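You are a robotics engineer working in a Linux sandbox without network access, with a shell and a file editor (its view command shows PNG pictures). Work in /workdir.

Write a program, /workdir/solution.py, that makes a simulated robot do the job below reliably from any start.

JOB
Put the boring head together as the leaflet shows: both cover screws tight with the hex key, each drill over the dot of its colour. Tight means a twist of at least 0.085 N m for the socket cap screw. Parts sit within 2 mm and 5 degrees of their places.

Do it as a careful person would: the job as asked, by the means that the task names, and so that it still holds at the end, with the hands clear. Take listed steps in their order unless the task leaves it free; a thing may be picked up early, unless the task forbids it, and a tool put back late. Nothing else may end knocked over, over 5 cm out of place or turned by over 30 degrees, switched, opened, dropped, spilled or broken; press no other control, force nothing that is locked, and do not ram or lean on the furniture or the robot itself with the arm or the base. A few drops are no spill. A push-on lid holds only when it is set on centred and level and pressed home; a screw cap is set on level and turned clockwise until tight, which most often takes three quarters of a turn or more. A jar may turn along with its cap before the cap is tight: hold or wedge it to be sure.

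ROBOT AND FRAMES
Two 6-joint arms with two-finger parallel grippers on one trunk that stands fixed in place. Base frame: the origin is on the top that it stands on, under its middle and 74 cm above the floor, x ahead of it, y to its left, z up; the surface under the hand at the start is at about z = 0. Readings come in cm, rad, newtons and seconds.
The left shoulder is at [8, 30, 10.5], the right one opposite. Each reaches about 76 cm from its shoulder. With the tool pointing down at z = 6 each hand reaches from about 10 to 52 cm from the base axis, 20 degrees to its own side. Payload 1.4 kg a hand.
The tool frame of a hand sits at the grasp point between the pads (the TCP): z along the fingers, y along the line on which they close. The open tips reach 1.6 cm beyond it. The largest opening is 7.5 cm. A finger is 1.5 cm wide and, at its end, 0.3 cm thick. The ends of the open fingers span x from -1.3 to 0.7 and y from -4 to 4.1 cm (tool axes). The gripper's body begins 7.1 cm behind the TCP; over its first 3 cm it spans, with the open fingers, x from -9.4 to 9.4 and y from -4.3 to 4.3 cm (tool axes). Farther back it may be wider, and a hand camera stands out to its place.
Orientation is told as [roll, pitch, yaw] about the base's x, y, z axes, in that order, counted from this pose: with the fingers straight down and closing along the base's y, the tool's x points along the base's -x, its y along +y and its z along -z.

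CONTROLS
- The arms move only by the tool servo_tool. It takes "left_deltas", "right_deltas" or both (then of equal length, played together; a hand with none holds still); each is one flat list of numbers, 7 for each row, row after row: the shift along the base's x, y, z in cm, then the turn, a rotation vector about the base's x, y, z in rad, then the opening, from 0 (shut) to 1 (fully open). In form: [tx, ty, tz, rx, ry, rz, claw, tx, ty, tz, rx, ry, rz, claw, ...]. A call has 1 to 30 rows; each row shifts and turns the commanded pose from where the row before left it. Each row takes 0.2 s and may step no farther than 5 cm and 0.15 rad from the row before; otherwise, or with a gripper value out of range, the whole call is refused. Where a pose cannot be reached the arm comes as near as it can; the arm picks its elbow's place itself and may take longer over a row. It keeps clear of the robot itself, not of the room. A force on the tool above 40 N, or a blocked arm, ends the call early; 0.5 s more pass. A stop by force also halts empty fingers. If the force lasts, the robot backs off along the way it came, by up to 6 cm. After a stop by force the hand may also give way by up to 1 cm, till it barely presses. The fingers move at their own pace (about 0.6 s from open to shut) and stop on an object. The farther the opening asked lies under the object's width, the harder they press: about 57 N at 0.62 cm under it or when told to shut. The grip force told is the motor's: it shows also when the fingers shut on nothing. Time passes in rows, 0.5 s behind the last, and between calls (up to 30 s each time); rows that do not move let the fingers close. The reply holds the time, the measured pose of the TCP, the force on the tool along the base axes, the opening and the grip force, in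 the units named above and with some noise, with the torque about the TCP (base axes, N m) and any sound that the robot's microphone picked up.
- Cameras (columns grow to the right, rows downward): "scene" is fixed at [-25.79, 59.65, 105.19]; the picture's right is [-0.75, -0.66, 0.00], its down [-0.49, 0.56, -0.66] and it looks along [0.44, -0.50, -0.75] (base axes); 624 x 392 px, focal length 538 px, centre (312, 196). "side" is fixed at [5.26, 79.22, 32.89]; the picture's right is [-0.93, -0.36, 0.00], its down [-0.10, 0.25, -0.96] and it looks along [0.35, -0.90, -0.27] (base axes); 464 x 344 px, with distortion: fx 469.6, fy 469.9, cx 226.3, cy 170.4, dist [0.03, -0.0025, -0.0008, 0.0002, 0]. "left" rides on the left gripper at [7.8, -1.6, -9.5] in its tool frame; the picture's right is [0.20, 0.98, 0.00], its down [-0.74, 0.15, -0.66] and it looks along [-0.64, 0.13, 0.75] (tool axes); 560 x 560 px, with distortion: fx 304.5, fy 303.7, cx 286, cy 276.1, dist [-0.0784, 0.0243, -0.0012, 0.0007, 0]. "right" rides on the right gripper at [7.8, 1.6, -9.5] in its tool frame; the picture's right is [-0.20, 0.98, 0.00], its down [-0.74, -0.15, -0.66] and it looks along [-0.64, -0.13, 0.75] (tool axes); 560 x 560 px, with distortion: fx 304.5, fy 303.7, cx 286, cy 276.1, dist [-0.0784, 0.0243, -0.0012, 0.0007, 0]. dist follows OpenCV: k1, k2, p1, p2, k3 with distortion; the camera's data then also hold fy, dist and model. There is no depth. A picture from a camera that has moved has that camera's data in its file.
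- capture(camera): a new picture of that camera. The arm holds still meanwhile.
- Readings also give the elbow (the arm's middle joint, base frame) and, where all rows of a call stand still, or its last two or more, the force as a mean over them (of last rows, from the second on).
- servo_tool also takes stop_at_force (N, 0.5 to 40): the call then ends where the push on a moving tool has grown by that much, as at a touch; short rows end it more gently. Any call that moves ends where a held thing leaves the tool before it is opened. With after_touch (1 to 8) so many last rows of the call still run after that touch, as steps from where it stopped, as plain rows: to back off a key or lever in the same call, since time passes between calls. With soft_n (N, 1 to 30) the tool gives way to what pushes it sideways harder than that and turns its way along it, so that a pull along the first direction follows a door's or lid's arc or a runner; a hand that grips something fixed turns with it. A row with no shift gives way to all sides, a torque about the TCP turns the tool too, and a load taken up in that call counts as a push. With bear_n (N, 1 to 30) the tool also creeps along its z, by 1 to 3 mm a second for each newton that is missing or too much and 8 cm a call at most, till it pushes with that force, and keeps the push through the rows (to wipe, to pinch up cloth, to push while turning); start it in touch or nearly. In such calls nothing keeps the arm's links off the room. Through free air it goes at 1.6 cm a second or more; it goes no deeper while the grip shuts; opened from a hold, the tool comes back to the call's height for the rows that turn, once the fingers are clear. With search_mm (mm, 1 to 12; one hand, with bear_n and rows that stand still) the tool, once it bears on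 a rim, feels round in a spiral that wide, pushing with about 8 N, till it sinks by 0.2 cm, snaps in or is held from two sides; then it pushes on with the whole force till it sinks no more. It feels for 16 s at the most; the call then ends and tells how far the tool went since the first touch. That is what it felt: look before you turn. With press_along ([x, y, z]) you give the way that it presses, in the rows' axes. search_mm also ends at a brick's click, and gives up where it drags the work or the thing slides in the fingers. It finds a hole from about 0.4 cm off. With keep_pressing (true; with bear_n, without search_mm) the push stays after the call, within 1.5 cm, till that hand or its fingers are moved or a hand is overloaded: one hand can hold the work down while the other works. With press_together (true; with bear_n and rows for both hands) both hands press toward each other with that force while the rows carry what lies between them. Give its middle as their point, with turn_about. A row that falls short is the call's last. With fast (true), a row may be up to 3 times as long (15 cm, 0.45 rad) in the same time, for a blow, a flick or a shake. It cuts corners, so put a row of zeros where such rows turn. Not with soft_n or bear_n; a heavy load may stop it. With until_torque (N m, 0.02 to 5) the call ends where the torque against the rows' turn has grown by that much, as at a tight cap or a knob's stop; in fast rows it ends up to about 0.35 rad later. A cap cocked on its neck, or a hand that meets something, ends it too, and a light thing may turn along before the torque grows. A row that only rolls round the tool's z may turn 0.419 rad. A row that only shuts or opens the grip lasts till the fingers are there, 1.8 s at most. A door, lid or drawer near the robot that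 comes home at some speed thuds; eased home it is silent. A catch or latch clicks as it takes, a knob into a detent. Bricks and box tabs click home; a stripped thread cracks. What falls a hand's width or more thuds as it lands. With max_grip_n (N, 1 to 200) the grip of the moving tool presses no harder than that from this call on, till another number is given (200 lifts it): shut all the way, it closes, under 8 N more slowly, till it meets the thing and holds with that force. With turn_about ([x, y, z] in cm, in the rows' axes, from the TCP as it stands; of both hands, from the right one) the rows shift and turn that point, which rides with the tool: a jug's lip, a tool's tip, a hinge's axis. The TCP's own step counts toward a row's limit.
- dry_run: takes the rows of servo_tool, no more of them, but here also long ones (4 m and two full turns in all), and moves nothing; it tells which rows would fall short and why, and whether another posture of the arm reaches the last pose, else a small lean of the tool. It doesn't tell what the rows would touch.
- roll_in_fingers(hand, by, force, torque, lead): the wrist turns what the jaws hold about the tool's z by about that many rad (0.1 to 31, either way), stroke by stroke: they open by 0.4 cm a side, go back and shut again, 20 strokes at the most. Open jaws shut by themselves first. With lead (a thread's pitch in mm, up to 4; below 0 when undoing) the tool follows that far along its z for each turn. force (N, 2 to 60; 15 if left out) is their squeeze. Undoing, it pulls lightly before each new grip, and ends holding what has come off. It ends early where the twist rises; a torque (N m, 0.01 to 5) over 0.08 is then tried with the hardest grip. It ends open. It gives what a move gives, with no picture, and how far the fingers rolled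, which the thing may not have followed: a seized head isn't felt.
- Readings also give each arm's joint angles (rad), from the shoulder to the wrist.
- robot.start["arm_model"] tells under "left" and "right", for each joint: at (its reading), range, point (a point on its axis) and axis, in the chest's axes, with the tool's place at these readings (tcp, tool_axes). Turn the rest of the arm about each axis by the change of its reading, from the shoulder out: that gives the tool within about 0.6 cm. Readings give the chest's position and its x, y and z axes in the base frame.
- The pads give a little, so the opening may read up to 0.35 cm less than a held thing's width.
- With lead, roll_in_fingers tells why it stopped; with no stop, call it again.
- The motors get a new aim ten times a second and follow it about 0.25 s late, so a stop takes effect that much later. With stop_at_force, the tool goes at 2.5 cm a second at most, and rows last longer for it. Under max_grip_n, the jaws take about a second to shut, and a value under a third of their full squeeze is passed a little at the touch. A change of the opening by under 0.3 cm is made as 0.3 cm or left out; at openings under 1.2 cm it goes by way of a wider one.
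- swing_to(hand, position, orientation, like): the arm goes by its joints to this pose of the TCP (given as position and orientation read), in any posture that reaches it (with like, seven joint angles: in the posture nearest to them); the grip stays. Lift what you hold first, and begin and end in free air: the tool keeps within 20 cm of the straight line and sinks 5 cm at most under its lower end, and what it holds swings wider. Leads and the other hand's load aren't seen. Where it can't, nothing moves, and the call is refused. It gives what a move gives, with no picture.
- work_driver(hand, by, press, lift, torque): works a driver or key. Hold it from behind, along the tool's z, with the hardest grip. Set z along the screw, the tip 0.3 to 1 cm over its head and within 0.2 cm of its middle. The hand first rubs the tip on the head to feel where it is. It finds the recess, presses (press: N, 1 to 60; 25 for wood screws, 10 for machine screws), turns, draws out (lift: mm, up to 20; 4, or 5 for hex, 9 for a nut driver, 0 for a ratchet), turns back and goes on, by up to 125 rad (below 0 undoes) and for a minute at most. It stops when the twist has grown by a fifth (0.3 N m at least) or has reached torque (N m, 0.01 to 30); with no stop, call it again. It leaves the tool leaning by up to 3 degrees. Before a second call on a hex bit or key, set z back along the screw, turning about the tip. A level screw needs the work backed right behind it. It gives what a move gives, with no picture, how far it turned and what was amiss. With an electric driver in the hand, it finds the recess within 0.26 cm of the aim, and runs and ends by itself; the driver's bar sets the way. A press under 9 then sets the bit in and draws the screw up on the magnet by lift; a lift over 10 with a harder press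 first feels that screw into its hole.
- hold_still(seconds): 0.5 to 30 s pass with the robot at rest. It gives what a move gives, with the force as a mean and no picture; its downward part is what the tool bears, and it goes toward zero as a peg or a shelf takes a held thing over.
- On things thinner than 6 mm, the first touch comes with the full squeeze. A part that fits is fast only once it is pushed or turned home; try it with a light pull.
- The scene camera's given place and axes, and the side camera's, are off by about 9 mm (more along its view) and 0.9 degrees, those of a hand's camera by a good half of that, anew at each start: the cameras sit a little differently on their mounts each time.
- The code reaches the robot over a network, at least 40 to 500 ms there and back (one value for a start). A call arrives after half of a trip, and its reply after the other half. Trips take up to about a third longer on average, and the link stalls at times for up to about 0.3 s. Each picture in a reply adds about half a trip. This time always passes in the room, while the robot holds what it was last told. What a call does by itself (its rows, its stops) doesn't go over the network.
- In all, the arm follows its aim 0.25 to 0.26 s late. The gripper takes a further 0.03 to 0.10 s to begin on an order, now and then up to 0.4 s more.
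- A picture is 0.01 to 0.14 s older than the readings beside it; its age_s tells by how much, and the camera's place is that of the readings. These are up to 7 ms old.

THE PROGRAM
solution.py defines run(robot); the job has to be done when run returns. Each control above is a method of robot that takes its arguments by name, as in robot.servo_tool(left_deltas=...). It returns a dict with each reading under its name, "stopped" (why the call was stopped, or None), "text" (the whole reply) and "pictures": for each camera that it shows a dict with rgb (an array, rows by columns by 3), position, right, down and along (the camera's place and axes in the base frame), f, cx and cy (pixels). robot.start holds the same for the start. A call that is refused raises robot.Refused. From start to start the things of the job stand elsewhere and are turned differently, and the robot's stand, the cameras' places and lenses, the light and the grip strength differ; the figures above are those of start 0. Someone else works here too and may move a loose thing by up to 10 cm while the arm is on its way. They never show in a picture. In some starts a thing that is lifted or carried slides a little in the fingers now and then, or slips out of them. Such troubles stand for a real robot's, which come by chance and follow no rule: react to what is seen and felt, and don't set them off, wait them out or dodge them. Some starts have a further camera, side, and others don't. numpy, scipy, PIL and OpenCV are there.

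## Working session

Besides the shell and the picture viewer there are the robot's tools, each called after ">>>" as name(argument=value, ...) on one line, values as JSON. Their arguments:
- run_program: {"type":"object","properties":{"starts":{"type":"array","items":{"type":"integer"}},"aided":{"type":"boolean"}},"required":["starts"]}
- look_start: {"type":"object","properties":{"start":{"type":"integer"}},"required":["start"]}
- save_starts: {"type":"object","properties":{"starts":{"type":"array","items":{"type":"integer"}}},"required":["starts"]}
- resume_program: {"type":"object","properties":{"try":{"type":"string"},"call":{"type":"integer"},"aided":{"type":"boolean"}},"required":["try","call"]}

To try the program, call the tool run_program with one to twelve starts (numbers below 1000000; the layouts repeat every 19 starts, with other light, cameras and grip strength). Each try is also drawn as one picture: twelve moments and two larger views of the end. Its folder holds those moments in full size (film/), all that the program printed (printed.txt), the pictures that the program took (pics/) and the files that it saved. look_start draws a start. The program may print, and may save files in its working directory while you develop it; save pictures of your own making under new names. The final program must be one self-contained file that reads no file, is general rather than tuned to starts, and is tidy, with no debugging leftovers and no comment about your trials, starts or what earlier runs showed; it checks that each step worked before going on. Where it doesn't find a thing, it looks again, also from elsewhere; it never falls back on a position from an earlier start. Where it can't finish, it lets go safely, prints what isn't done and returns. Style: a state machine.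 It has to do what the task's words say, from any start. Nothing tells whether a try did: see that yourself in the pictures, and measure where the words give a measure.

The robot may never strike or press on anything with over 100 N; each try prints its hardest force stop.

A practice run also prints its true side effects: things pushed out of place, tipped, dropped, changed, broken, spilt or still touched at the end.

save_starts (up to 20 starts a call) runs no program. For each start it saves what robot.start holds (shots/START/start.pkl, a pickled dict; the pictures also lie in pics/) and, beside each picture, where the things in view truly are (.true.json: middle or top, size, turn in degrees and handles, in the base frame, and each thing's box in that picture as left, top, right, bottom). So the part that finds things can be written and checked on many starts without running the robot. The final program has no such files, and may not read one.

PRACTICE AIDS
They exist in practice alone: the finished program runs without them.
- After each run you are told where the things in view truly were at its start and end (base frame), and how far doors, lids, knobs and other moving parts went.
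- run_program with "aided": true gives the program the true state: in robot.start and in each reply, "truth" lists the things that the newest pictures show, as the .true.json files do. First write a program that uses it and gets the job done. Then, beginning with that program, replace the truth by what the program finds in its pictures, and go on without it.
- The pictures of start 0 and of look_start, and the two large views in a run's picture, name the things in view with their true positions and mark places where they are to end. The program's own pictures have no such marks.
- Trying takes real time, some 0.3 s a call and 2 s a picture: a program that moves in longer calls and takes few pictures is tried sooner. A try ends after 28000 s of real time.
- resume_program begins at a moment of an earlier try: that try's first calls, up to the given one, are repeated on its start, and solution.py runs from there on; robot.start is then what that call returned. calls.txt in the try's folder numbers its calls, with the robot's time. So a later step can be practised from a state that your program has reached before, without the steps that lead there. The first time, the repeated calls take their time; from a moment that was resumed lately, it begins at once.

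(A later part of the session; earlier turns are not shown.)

View /workdir/v/s0.png

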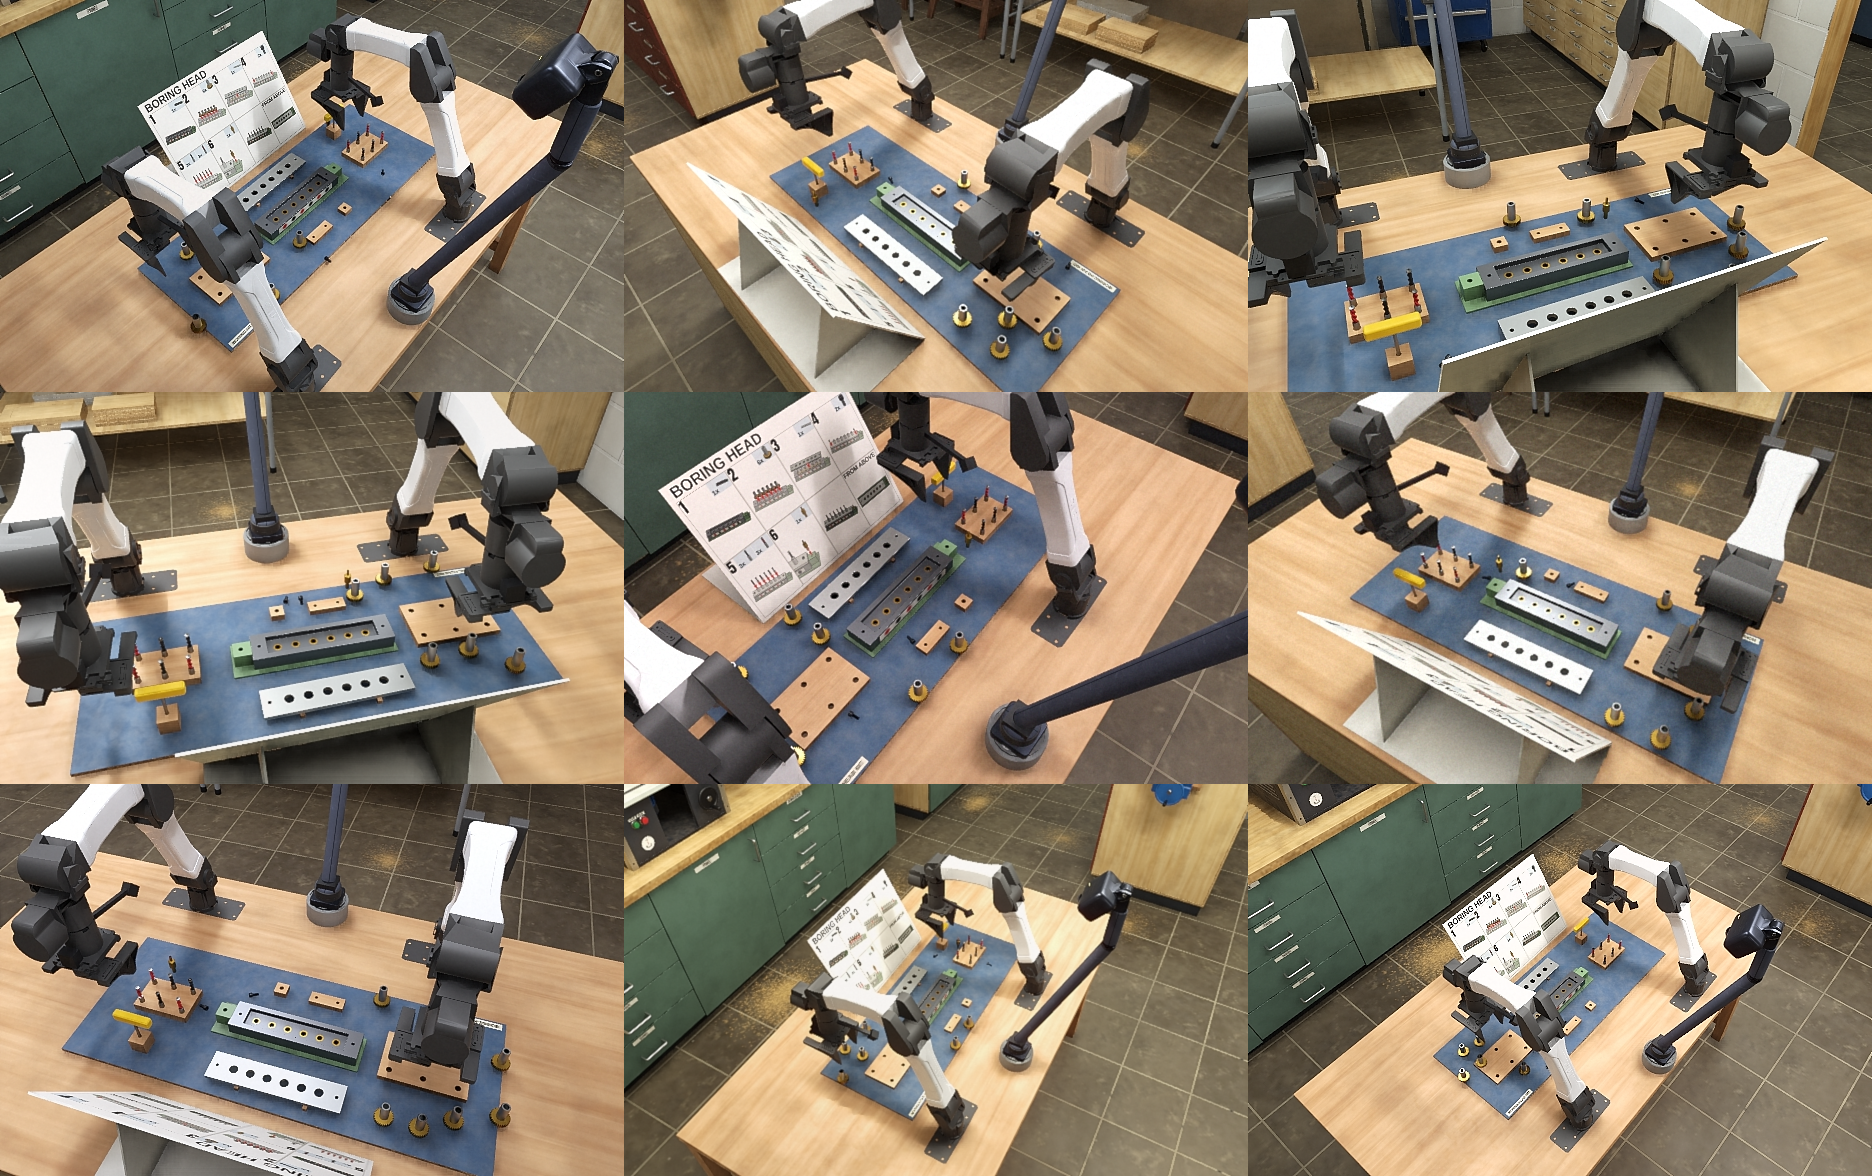

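View /workdir/v/s9.png

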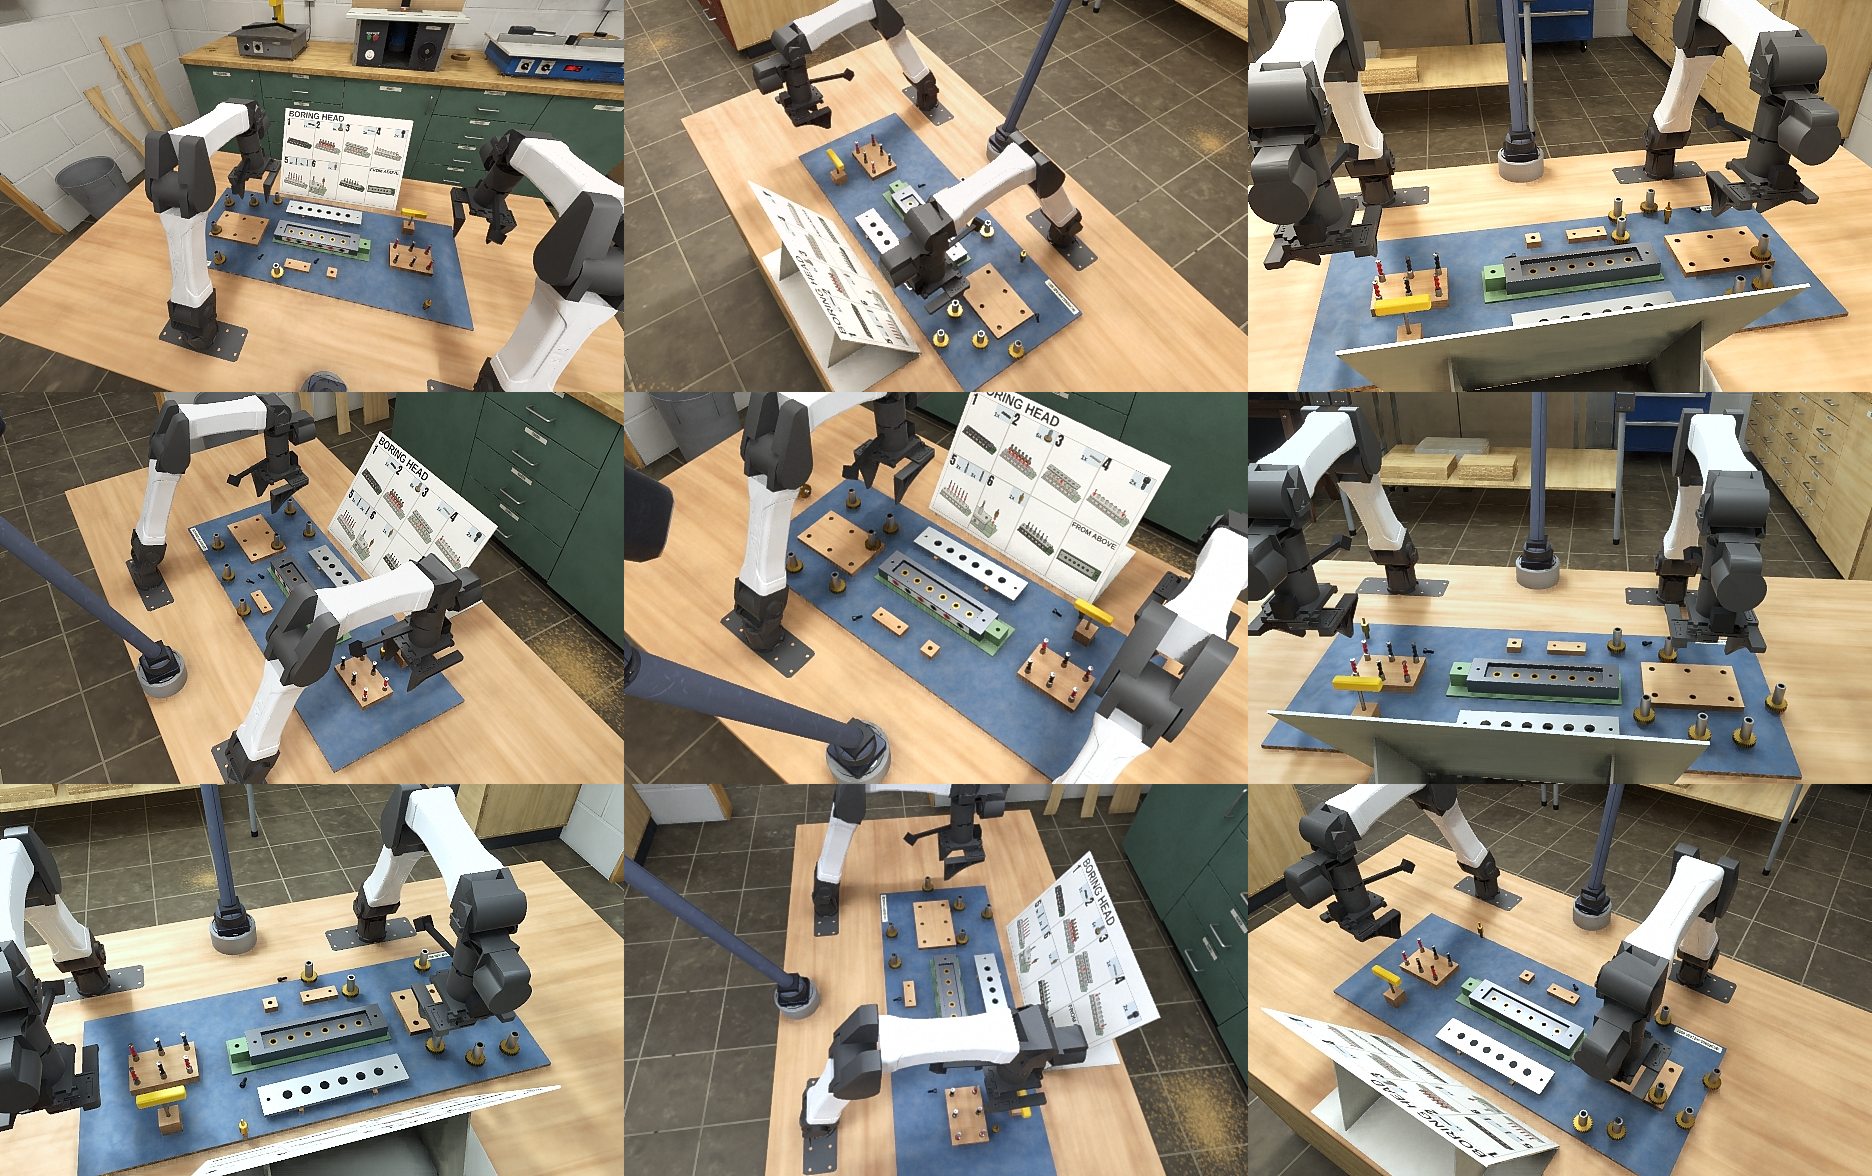

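```bash
cd /workdir; sed -n '150,400p' v/all.txt | grep -v "dowel drill" | sed 's/\[1.0, 1.0, 2.0\]//; s/\[3.2, 3.2, 5.2\]//; s/{}//'; for i in $(seq 0 18); do ls shots/$i/pics/*.png | wc -l; done | xargs
```

```text
   yellow t-handle hex key [48.0, -22.0, 5.6] [7.2, 1.6, 9.0] -90.0 0 [1.1, 10.1] 
START 9
   brass index pin [23.9, -20.4, 3.4] [1.4, 1.4, 4.9] -129.0 0 [0.9, 5.8] 
   gear cover plate [48.3, 10.0, 2.2] [25.0, 5.4, 0.8] -89.0 0 [1.8, 2.6] 
   geared spindle [23.8, 17.8, 3.5]  103.0 0 [0.9, 6.1] 
   geared spindle [23.8, 34.9, 3.5]  134.0 0 [0.9, 6.1] 
   geared spindle [32.9, 41.0, 3.7]  -90.0 0 [1.1, 6.3] 
   geared spindle [44.8, 42.7, 3.5]  -25.0 0 [0.9, 6.1] 
   geared spindle [46.9, 34.4, 3.5]  137.0 0 [0.9, 6.1] 
   geared spindle [49.7, 26.7, 3.5]  127.0 0 [0.9, 6.1] 
   socket cap screw [28.0, 24.4, 1.3]  -74.0 80 [0.5, 2.1] 
   socket cap screw [30.5, 8.4, 1.3]  32.0 80 [0.5, 2.1] 
START 10
   brass index pin [19.1, 30.4, 3.4] [1.4, 1.4, 4.9] -75.0 0 [0.9, 5.8] 
   gear cover plate [43.3, 10.0, 2.2] [25.0, 5.4, 0.8] -89.0 0 [1.8, 2.6] 
   geared spindle [18.2, 5.0, 3.5]  99.0 0 [0.9, 6.1] 
   geared spindle [21.3, 19.5, 3.5]  72.0 0 [0.9, 6.1] 
   geared spindle [34.9, 47.2, 3.5]  -117.0 0 [0.9, 6.1] 
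   geared spindle [39.9, 41.2, 3.5]  179.0 0 [0.9, 6.1] 
   geared spindle [40.2, 32.4, 3.5]  -174.0 0 [0.9, 6.1] 
   geared spindle [46.7, 36.3, 3.5]  -34.0 0 [0.9, 6.1] 
   socket cap screw [25.8, 43.8, 1.3]  114.0 80 [0.5, 2.1] 
   yellow t-handle hex key [43.0, -17.0, 5.6] [7.2, 1.6, 9.0] -90.0 0 [1.1, 10.1] 
START 11
   brass index pin [26.1, 24.2, 3.4] [1.4, 1.4, 4.9] 95.0 0 [0.9, 5.8] 
   gear cover plate [48.3, 5.0, 2.2] [25.0, 5.4, 0.8] -89.0 0 [1.8, 2.6] 
   geared spindle [22.1, 22.0, 3.5]  -178.0 0 [0.9, 6.1] 
   geared spindle [23.9, 15.1, 3.5]  118.0 0 [0.9, 6.1] 
   geared spindle [30.1, 13.9, 3.5]  97.0 0 [0.9, 6.1] 
   geared spindle [39.5, 36.0, 3.7]  -90.0 0 [1.1, 6.3] 
   geared spindle [46.7, 32.5, 3.5]  -165.0 0 [0.9, 6.1] 
   geared spindle [48.4, 27.1, 3.5]  -85.0 0 [0.9, 6.1] 
   socket cap screw [23.2, 31.3, 1.3]  155.0 80 [0.5, 2.1] 
   socket cap screw [31.0, -6.0, 1.3]  -141.0 80 [0.5, 2.1] 
START 12
   boring head housing [37.5, 3.5, 2.5] [29.4, 7.6, 3.2] -90.0 0 [0.9, 4.1] 
   brass index pin [44.2, -19.2, 3.4] [1.4, 1.4, 4.9] -141.0 0 [0.9, 5.8] 
   gear cover plate [48.3, 5.0, 2.2] [25.0, 5.4, 0.8] -89.0 0 [1.8, 2.6] 
   geared spindle [22.5, 7.4, 3.5]  -11.0 0 [0.9, 6.1] 
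   geared spindle [23.8, 19.7, 3.5]  -98.0 0 [0.9, 6.1] 
   geared spindle [25.8, 31.3, 3.5]  40.0 0 [0.9, 6.1] 
   geared spindle [39.5, 23.6, 3.7]  -90.0 0 [1.1, 6.3] 
   geared spindle [49.2, 34.7, 3.5]  76.0 0 [0.9, 6.1] 
   geared spindle [49.3, 23.9, 3.5]  173.0 0 [0.9, 6.1] 
   yellow t-handle hex key [48.0, -22.0, 5.6] [7.2, 1.6, 9.0] -90.0 0 [1.1, 10.1] 
START 13
   brass index pin [46.5, -14.4, 3.4] [1.4, 1.4, 4.9] 127.0 0 [0.9, 5.8] 
   gear cover plate [43.3, 10.0, 2.2] [25.0, 5.4, 0.8] -89.0 0 [1.8, 2.6] 
   geared spindle [20.2, 37.0, 3.5]  117.0 0 [0.9, 6.1] 
   geared spindle [22.0, 26.6, 3.5]  -168.0 0 [0.9, 6.1] 
   geared spindle [34.5, 28.6, 3.7]  -90.0 0 [1.1, 6.3] 
   geared spindle [37.2, 53.5, 1.3]  22.0 102 [-1.4, 4.0] 
   geared spindle [40.4, 28.8, 3.5]  -147.0 0 [0.9, 6.1] 
   geared spindle [40.9, 40.4, 3.5]  28.0 0 [0.9, 6.1] 
   socket cap screw [19.5, 19.0, 1.3]  -82.0 80 [0.5, 2.1] 
   socket cap screw [44.4, -10.5, 1.3]  -37.0 80 [0.5, 2.1] 
START 14
   brass index pin [26.4, -30.2, 3.4] [1.4, 1.4, 4.9] -66.0 0 [0.9, 5.8] 
   gear cover plate [48.3, 5.0, 2.2] [25.0, 5.4, 0.8] -89.0 0 [1.8, 2.6] 
   geared spindle [27.1, 17.5, 3.5]  77.0 0 [0.9, 6.1] 
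   geared spindle [29.1, 26.7, 3.5]  89.0 0 [0.9, 6.1] 
   geared spindle [40.3, 43.0, 3.5]  121.0 0 [0.9, 6.1] 
   geared spindle [44.5, 21.5, 3.5]  -13.0 0 [0.9, 6.1] 
   geared spindle [47.9, 29.6, 3.5]  -93.0 0 [0.9, 6.1] 
   geared spindle [48.2, 36.2, 3.5]  -43.0 0 [0.9, 6.1] 
   socket cap screw [24.5, 23.5, 1.3]  177.0 80 [0.5, 2.1] 
   socket cap screw [30.0, -17.2, 1.3]  148.0 80 [0.5, 2.1] 
START 15
   brass index pin [48.0, -6.0, 3.4] [1.4, 1.4, 4.9] 148.0 0 [0.9, 5.8] 
   gear cover plate [43.3, 10.0, 2.2] [25.0, 5.4, 0.8] -89.0 0 [1.8, 2.6] 
   geared spindle [17.7, 12.5, 3.5]  179.0 0 [0.9, 6.1] 
   geared spindle [20.7, 35.8, 3.5]  169.0 0 [0.9, 6.1] 
   geared spindle [23.7, 19.3, 3.5]  -98.0 0 [0.9, 6.1] 
   geared spindle [40.5, 29.7, 3.5]  82.0 0 [0.9, 6.1] 
   geared spindle [44.3, 42.2, 3.5]  -51.0 0 [0.9, 6.1] 
   geared spindle [44.8, 35.3, 3.5]  115.0 0 [0.9, 6.1] 
   socket cap screw [15.0, 7.6, 0.4]  163.0 80 [-0.4, 1.2] 
   socket cap screw [38.3, -4.5, 1.3]  95.0 80 [0.5, 2.1] 
START 16
   brass index pin [42.4, -36.2, 3.4] [1.4, 1.4, 4.9] 25.0 0 [0.9, 5.8] 
   gear cover plate [48.3, -5.0, 2.2] [25.0, 5.4, 0.8] -89.0 0 [1.8, 2.6] 
   geared spindle [24.3, 17.5, 3.5]  97.0 0 [0.9, 6.1] 
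   geared spindle [24.5, 7.5, 3.5]  129.0 0 [0.9, 6.1] 
   geared spindle [35.9, 33.1, 3.5]  74.0 0 [0.9, 6.1] 
   geared spindle [43.1, 13.2, 3.5]  145.0 0 [0.9, 6.1] 
   geared spindle [44.1, 24.9, 3.5]  92.0 0 [0.9, 6.1] 
   geared spindle [51.5, 21.1, 3.5]  99.0 0 [0.9, 6.1] 
   socket cap screw [24.3, -2.7, 1.3]  128.0 80 [0.5, 2.1] 
   socket cap screw [30.4, -26.4, 1.3]  -124.0 80 [0.5, 2.1] 
START 17
   boring head housing [37.5, 3.5, 2.5] [29.4, 7.6, 3.2] -90.0 0 [0.9, 4.1] 
   brass index pin [21.9, -19.2, 3.4] [1.4, 1.4, 4.9] 44.0 0 [0.9, 5.8] 
   gear cover plate [48.3, 5.0, 2.2] [25.0, 5.4, 0.8] -89.0 0 [1.8, 2.6] 
   geared spindle [22.7, 29.8, 3.5]  -105.0 0 [0.9, 6.1] 
   geared spindle [31.3, 43.4, 3.5]  -62.0 0 [0.9, 6.1] 
   geared spindle [39.5, 36.0, 3.7]  -90.0 0 [1.1, 6.3] 
   geared spindle [41.2, 42.0, 3.5]  -131.0 0 [0.9, 6.1] 
   geared spindle [49.3, 32.6, 3.5]  -28.0 0 [0.9, 6.1] 
   geared spindle [51.3, 27.0, 3.5]  108.0 0 [0.9, 6.1] 
   yellow t-handle hex key [48.0, -22.0, 5.6] [7.2, 1.6, 9.0] -90.0 0 [1.1, 10.1] 
START 18
   boring head housing [32.5, 3.5, 2.5] [29.4, 7.6, 3.2] -90.0 0 [0.9, 4.1] 
   boring head kit board [32.5, 3.5, 2.0] [80.0, 32.0, 3.9] -90.0 0 [0.0, 3.9] 
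   brass index pin [20.1, 18.7, 3.4] [1.4, 1.4, 4.9] 7.0 0 [0.9, 5.8] 
   gear cover plate [43.3, 5.0, 2.2] [25.0, 5.4, 0.8] -89.0 0 [1.8, 2.6] 
   geared spindle [16.8, 12.2, 3.5]  -112.0 0 [0.9, 6.1] 
   geared spindle [20.1, 31.7, 3.5]  -56.0 0 [0.9, 6.1] 
   geared spindle [29.3, 44.2, 2.6]  18.0 0 [0.0, 5.2] 
   geared spindle [40.2, 30.3, 3.5]  92.0 0 [0.9, 6.1] 
   geared spindle [43.1, 23.7, 3.5]  154.0 0 [0.9, 6.1] 
   geared spindle [46.0, 33.0, 3.5]  -29.0 0 [0.9, 6.1] 
   yellow t-handle hex key [43.0, -22.0, 5.6] [7.2, 1.6, 9.0] -90.0 0 [1.1, 10.1] 
4 4 4 4 4 4 4 4 4 4 4 4 4 4 4 4 4 4 4
```

>>> look_start(start=13)

```text
time_s: 0.0
left_position: [39.85, 29.72, 13.33]
left_orientation: [-0.007, -0.004, 0.005]
left_wrist_force: [-1.1, 1.2, 0.2]
left_torque: [0.0, 0.0, -0.01]
left_gripper_width: 7.5
left_grip_force: 0.1
left_joint angles: [0.003, 0.435, 0.0, 1.262, 1.442, 1.564, 0.009]
left_elbow: [19.11, 29.89, 34.51]
right_position: [39.72, -29.77, 13.15]
right_orientation: [0.003, 0.002, -0.003]
right_wrist_force: [-0.3, 0.4, -0.4]
right_torque: [0.02, 0.01, -0.01]
right_gripper_width: 7.5
right_grip_force: 0.1
right_joint angles: [0.003, 0.433, 0.0, 1.271, 1.44, 1.567, 0.007]
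right_elbow: [19.09, -29.9, 34.5]
chest position: [-0.0, 0.01, 10.51]
chest axes: [[1.0, 0.0, 0.0], [0.0, 1.0, 0.0], [0.0, 0.0, 1.0]]
pictures: runs/002_start13/pics/000_scene.png, runs/002_start13/pics/000_right.png, runs/002_start13/pics/000_left.png, runs/002_start13/pics/000_side.png
```

```bash
cd /workdir; python3 -c "
import cv2, numpy as np
def up(p,f): return cv2.resize(cv2.imread(p),None,fx=f,fy=f,interpolation=cv2.INTER_CUBIC)
cv2.imwrite('v/a.png',up('shots/13/pics/000_scene.png',3))
cv2.imwrite('v/b.png',np.vstack([np.hstack([cv2.imread(f'shots/{i}/pics/000_{c}.png') for i in (1,13,9)]) for c in ('left','right')]))
"; ls -R runs
```

```text
runs:
002_start13

runs/002_start13:
pics

runs/002_start13/pics:
000_left.json
000_left.png
000_right.json
000_right.png
000_scene.json
000_scene.png
000_side.json
000_side.png
```

View /workdir/v/a.png

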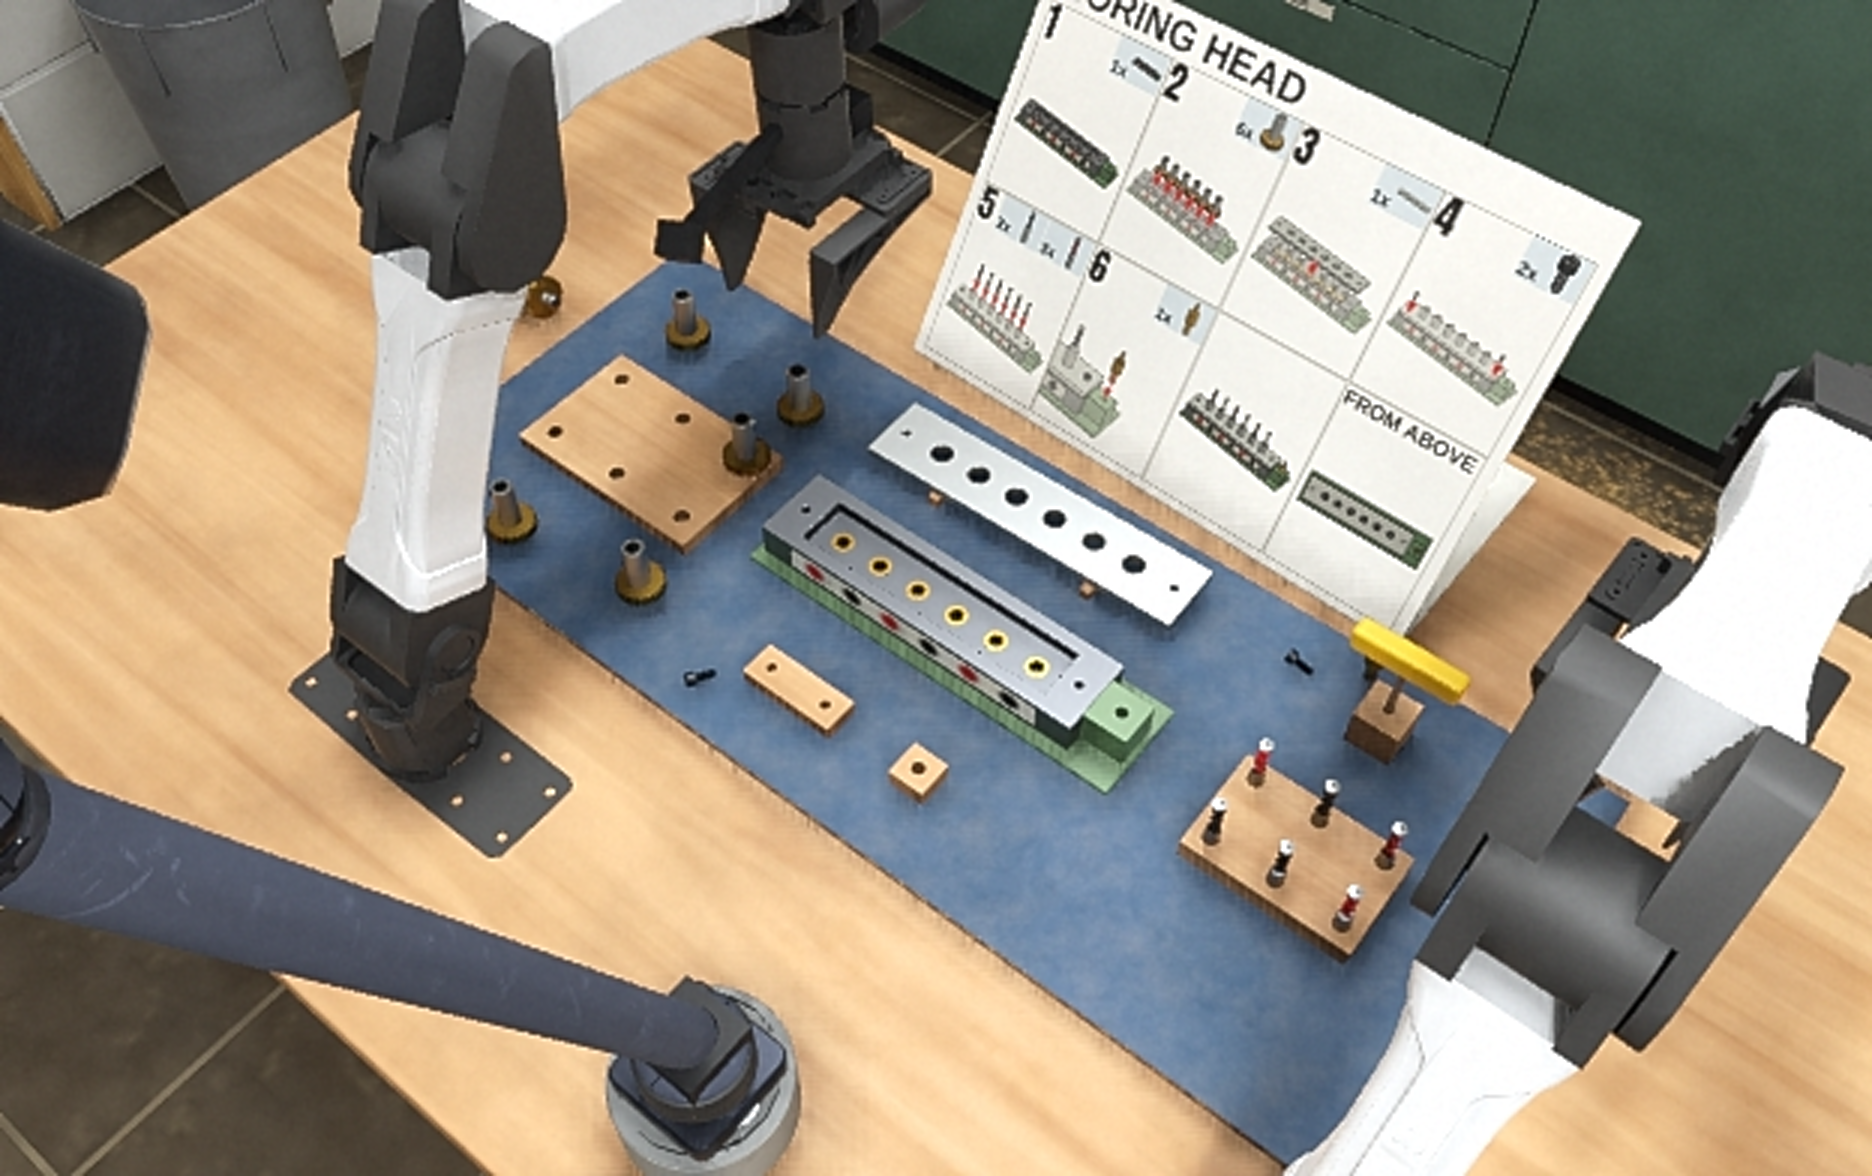

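View /workdir/v/b.png

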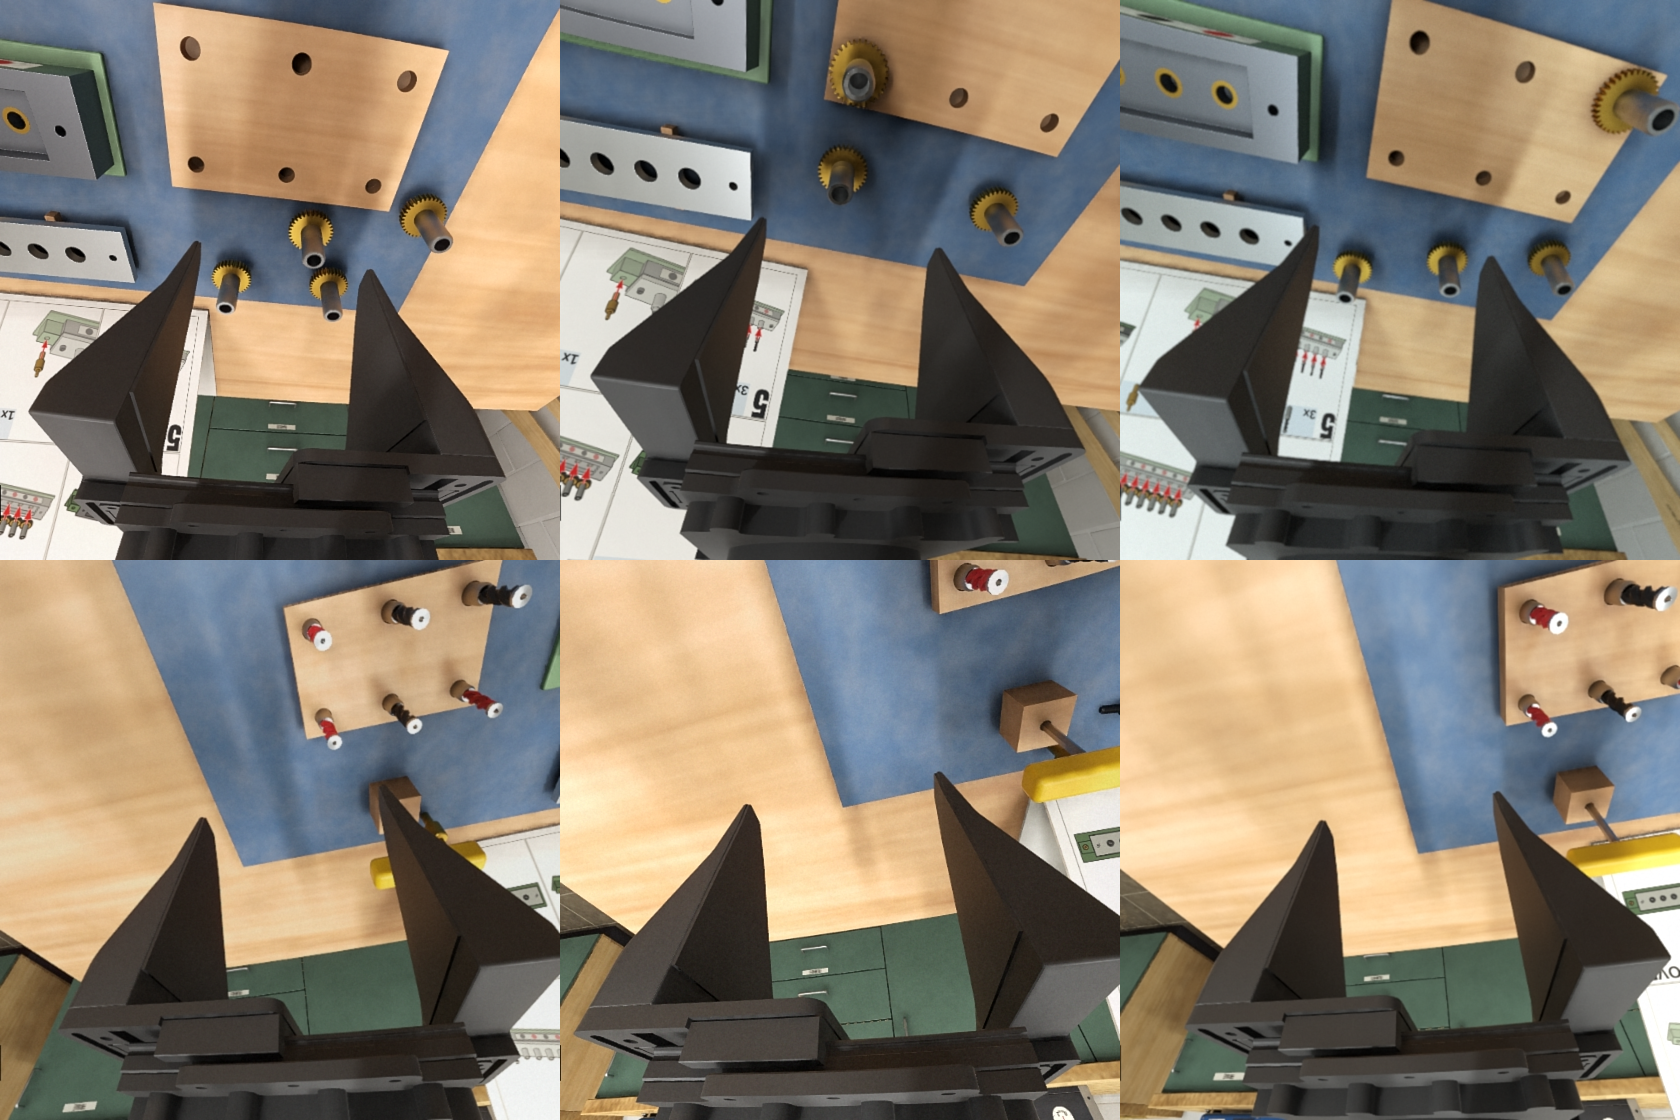

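View /workdir/runs/002_start13/pics/000_scene.png

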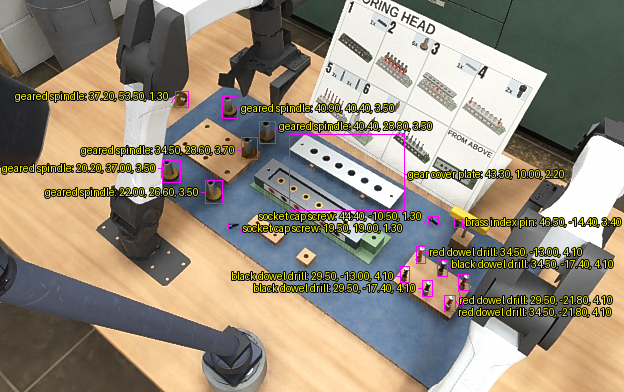

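```bash
cd /workdir; cat > solution.py <<'EOF'
import time, os, pickle, numpy as np
def show(tag, r, h='left'):
    print(tag, r['time_s'], r[h+'_position'], r[h+'_orientation'], r[h+'_wrist_force'], r[h+'_torque'], r[h+'_gripper_width'], r['stopped'], list(r['pictures']), round(time.time()-T0,1))
def run(robot):
    global T0
    T0=time.time()
    print(os.getcwd(), os.cpu_count())
    print({k:type(v).__name__ for k,v in robot.start.items()})
    print(robot.start.get('truth'))
    show('start', robot.start)
    r=robot.servo_tool(left_deltas=[0,0,0,0,0,0,1]*2); show('zero',r); print(r['text'])
    r=robot.servo_tool(left_deltas=[0,0,0,0,0,0,1]*2); show('zero',r)
    r=robot.servo_tool(left_deltas=[0,0,1,0,0,0,1]*2); show('up2',r)
    r=robot.servo_tool(left_deltas=[0,0,0,0,0,0,1]*2); show('zero',r)
    r=robot.servo_tool(left_deltas=[-1,-4,0,0,0,0,1]*8); show('side',r)
    r=robot.capture(camera='left'); show('cap',r); print(r['text']); print({k:v for k,v in r['pictures']['left'].items() if k!='rgb'})
    r=robot.hold_still(seconds=1); show('hold',r); print(r['text'])
    for k in range(6):
        r=robot.servo_tool(left_deltas=[0.05,0,0,0,0,0,1]); show('x+.05',r)
    for k in range(8):
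        r=robot.servo_tool(left_deltas=[-0.1,0,0,0,0,0,1]); show('x-.1',r)
    for k in range(6):
        r=robot.servo_tool(left_deltas=[0,0.1,0,0,0,0,1]); show('y+.1',r)
    r=robot.dry_run(left_deltas=[0,0,5,0,0,0,1]*4); print(r['text']); print(r.keys())
    r=robot.servo_tool(left_deltas=[1,0,0.5,0,-0.1,0,1]*5); show('tilt',r)
    r=robot.capture(camera='left'); show('cap',r)
    r=robot.capture(camera='scene'); show('cap',r)
    r=robot.servo_tool(left_deltas=[0,0,0,0,0,0,0]); show('shut',r)
    r=robot.capture(camera='left'); show('cap',r)
EOF
```

```text
(no output)
```

>>> run_program(starts=[0], aided=true)

```text
start 0: the program crashed; ended at 7 s after 6 calls; force stops 0; side effects: none; picture: runs/003_start0/film.png
truly, at the start (base frame, cm): geared spindle middle [51.9, 11.1, 3.5], turned -155.0 degrees; red dowel drill middle [39.5, -28.0, 4.1], turned -90.0 degrees; geared spindle middle [46.7, 23.7, 3.5], turned -168.0 degrees; black dowel drill middle [39.5, -32.4, 4.1], turned -90.0 degrees; geared spindle middle [47.9, 18.1, 3.5], turned -51.0 degrees; red dowel drill middle [34.5, -36.8, 4.1], turned -90.0 degrees; geared spindle middle [23.7, 18.8, 3.5], turned -110.0 degrees; black dowel drill middle [34.5, -28.0, 4.1], turned -90.0 degrees; geared spindle middle [30.9, 34.1, 2.6], turned 104.0 degrees; red dowel drill middle [39.5, -36.8, 4.1], turned -90.0 degrees; geared spindle middle [28.8, 4.0, 3.5], turned -7.0 degrees; black dowel drill middle [34.5, -32.4, 4.1], turned -90.0 degrees; gear cover plate middle [48.3, -5.0, 2.2], turned -89.0 degrees; brass index pin middle [51.3, -33.5, 3.4], turned 82.0 degrees; socket cap screw middle [21.0, 2.7, 0.9], turned -176.0 degrees; yellow t-handle hex key middle [48.0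, -32.0, 5.6], turned -90.0 degrees
truly, at the end (base frame, cm): geared spindle middle [51.9, 11.1, 3.5], turned -155.0 degrees; red dowel drill middle [39.5, -28.0, 4.1], turned -90.0 degrees; geared spindle middle [46.7, 23.7, 3.5], turned -168.0 degrees; black dowel drill middle [39.5, -32.4, 4.1], turned -90.0 degrees; geared spindle middle [47.9, 18.1, 3.5], turned -51.0 degrees; red dowel drill middle [34.5, -36.8, 4.1], turned -90.0 degrees; geared spindle middle [23.7, 18.8, 3.5], turned -110.0 degrees; black dowel drill middle [34.5, -28.0, 4.1], turned -90.0 degrees; geared spindle middle [30.9, 34.1, 2.6], turned 104.0 degrees; red dowel drill middle [39.5, -36.8, 4.1], turned -90.0 degrees; geared spindle middle [28.8, 4.0, 3.5], turned -7.0 degrees; black dowel drill middle [34.5, -32.4, 4.1], turned -90.0 degrees; gear cover plate middle [48.3, -5.0, 2.2], turned -89.0 degrees; brass index pin middle [51.3, -33.5, 3.4], turned 82.0 degrees; socket cap screw middle [21.0, 2.7, 0.9], turned -176.0 degrees; yellow t-handle hex key middle [48.0, -32.0, 5.6], turned -90.0 degrees
 0.9], 'size': [1.0, 1.0, 2.0], 'yaw': -176.0, 'tilt': 39, 'foot_top_z': [-0.3, 2.1]}, {'name': 'yellow t-handle hex key', 'centre': [48.0, -32.0, 5.6], 'size': [7.2, 1.6, 9.0], 'yaw': -90.0, 'tilt': 0, 'foot_top_z': [1.1, 10.1]}]
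start 0.0 [39.91, 29.73, 12.88] [-0.007, -0.005, 0.003] [-0.8, 0.2, -0.1] [-0.02, 0.02, 0.0] 7.5 None ['scene', 'right', 'left', 'side'] 0.0
zero 1.1 [39.91, 29.72, 12.88] [-0.007, -0.005, 0.003] [-0.9, 0.2, 0.1] [0.02, 0.01, 0.0] 7.5 None [] 1.0
time_s: 1.1
left_position: [39.91, 29.72, 12.88]
left_orientation: [-0.007, -0.005, 0.003]
left_wrist_force: [-0.9, 0.2, 0.1]
left_mean force: [-0.42, -0.44, -0.07]
left_torque: [0.02, 0.01, 0.0]
left_gripper_width: 7.5
left_grip_force: 0.1
left_joint angles: [0.005, 0.431, 0.0, 1.281, 1.422, 1.564, 0.009]
left_elbow: [19.1, 29.91, 34.49]
right_position: [39.86, -29.71, 13.13]
right_orientation: [0.007, -0.004, -0.002]
right_wrist_force: [0.3, -0.3, -1.0]
right_mean force: [-0.13, 0.24, 0.1]
right_torque: [-0.01, 0.0, -0.02]
right_gripper_width: 7.5
right_grip_force: 0.0
right_joint angles: [0.005, 0.435, 0.0, 1.271, 1.435, 1.564, 0.007]
right_elbow: [19.1, -29.9, 34.5]
left joints allow a turn about the tool's z of: [2.094, -2.094]
chest position: [-0.0, -0.01, 10.51]
chest axes: [[1.0, 0.0, 0.0], [0.0, 1.0, 0.0], [0.0, 0.0, 1.0]]
zero 2.2 [39.91, 29.72, 12.88] [-0.007, -0.005, 0.003] [-0.1, 0.8, 0.3] [-0.02, 0.0, -0.01] 7.5 None [] 2.1
up2 3.4 [39.87, 29.67, 14.82] [-0.007, -0.008, 0.003] [-6.9, 0.0, -4.0] [0.03, -0.07, -0.02] 7.5 None [] 3.1
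zero 4.5 [39.92, 29.69, 14.88] [-0.007, -0.01, 0.003] [-5.4, 0.6, -2.1] [0.01, -0.02, 0.01] 7.5 None [] 4.0
side 6.5 [34.66, 7.55, 14.9] [-0.016, -0.009, 0.0] [-4.5, 2.5, -3.3] [-0.07, -0.01, -0.03] 7.5 None [] 5.7
Traceback (most recent call last):
  File "solution.py", line 16, in run
    r=robot.capture(camera='left'); show('cap',r); print(r['text']); print({k:v for k,v in r['pictures']['left'].items() if k!='rgb'})
                                    ~~~~^^^^^^^^^
  File "solution.py", line 3, in show
    print(tag, r['time_s'], r[h+'_position'], r[h+'_orientation'], r[h+'_wrist_force'], r[h+'_torque'], r[h+'_gripper_width'], r['stopped'], list(r['pictures']), round(time.time()-T0,1))
               ~^^^^^^^^^^
KeyError: 'time_s'
```

```bash
cd /workdir; head -c 1500 runs/003_start0/printed.txt; echo; cat runs/003_start0/calls.txt; ls runs/003_start0 runs/003_start0/*; cat > solution.py <<'EOF'
import time, os, pickle, numpy as np
def show(tag, r, h='left'):
    if 'time_s' not in r:
        print(tag, r.keys(), r['text'], round(time.time()-T0,1)); return
    print(tag, r['time_s'], r[h+'_position'], r[h+'_orientation'], r[h+'_wrist_force'], r[h+'_torque'], r[h+'_gripper_width'], r['stopped'], list(r['pictures']), round(time.time()-T0,1))
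def run(robot):
    global T0
    T0=time.time()
    r=robot.servo_tool(left_deltas=[0,0,1,0,0,0,1]*2); show('up2',r)
    r=robot.servo_tool(left_deltas=[-1,-4,0,0,0,0,1]*8); show('side',r); print(r['text'])
    r=robot.hold_still(seconds=1); show('hold',r)
    r=robot.capture(camera='left'); show('cap',r); print({k:v for k,v in r['pictures']['left'].items() if k!='rgb'})
    r=robot.hold_still(seconds=1); show('hold',r)
    for k in range(6):
        r=robot.servo_tool(left_deltas=[0.05,0,0,0,0,0,1]); show('x+.05',r)
    for k in range(8):
        r=robot.servo_tool(left_deltas=[-0.1,0,0,0,0,0,1]); show('x-.1',r)
    for k in range(6):
        r=robot.servo_tool(left_deltas=[0,0.1,0,0,0,0,1]); show('y+.1',r)
    r=robot.dry_run(left_deltas=[0,0,5,0,0,0,1]*4); print(r['text']); print(r.keys())
    r=robot.servo_tool(left_deltas=[1,0,0.5,0,-0.1,0,1]*5); show('tilt',r)
    r=robot.capture(camera='left'); show('cap',r)
    r=robot.capture(camera='scene'); show('cap',r)
    r=robot.servo_tool(left_deltas=[0,0,0,0,0,0,0]); show('shut',r)
    r=robot.capture(camera='left'); show('cap',r)
EOF
```

```text
/workdir/runs/003_start0 2
{'stopped': 'NoneType', 'text': 'str', 'time_s': 'float', 'left_position': 'list', 'left_orientation': 'list', 'left_wrist_force': 'list', 'left_torque': 'list', 'left_gripper_width': 'float', 'left_grip_force': 'float', 'left_joint angles': 'list', 'left_elbow': 'list', 'right_position': 'list', 'right_orientation': 'list', 'right_wrist_force': 'list', 'right_torque': 'list', 'right_gripper_width': 'float', 'right_grip_force': 'float', 'right_joint angles': 'list', 'right_elbow': 'list', 'chest position': 'list', 'chest axes': 'list', 'truth': 'list', 'pictures': 'dict', 'arm_model': 'dict'}
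[{'name': 'geared spindle', 'centre': [51.9, 11.1, 3.5], 'size': [3.2, 3.2, 5.2], 'yaw': -155.0, 'tilt': 0, 'foot_top_z': [0.9, 6.1]}, {'name': 'red dowel drill', 'centre': [39.5, -28.0, 4.1], 'size': [1.0, 1.0, 5.7], 'yaw': -90.0, 'tilt': 0, 'foot_top_z': [1.2, 6.9]}, {'name': 'geared spindle', 'centre': [46.7, 23.7, 3.5], 'size': [3.2, 3.2, 5.2], 'yaw': -168.0, 'tilt': 0, 'foot_top_z': [0.9, 6.1]}, {'name': 'black dowel drill', 'centre': [39.5, -32.4, 4.1], 'size': [1.0, 1.0, 5.7], 'yaw': -90.0, 'tilt': 0, 'foot_top_z': [1.2, 6.9]}, {'name': 'geared spindle', 'centre': [47.9, 18.1, 3.5], 'size': [3.2, 3.2, 5.2], 'yaw': -51.0, 'tilt': 0, 'foot_top_z': [0.9, 6.1]}, {'name': 'red dowel drill', 'centre': [34.5, -36.8, 4.1], 'size': [1.0, 1.0, 5.7], 'yaw': -90.0, 'tilt': 0, 'foot_top_z': [1.2, 6.9]}, {'name': 'geared spindle', 'centre': [23.7, 18.8, 3.5], 'size': 
1 1.1 s servo_tool
2 2.2 s servo_tool
3 3.4 s servo_tool
4 4.5 s servo_tool
5 6.5 s servo_tool
6 6.7 s capture
runs/003_start0/calls.txt
runs/003_start0/film.png
runs/003_start0/printed.txt
runs/003_start0/solution.py

runs/003_start0:
calls.txt
film
film.png
pics
printed.txt
solution.py

runs/003_start0/film:
00_0s.png
01_0s.png
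02_0s.png
03_6s.png
04_6s.png
05_6s.png
06_6s.png
07_6s.png
08_6s.png
09_7s.png
10_7s.png
11_7s.png

runs/003_start0/pics:
000_left.json
000_left.png
000_right.json
000_right.png
000_scene.json
000_scene.png
000_side.json
000_side.png
007_left.json
007_left.png
```

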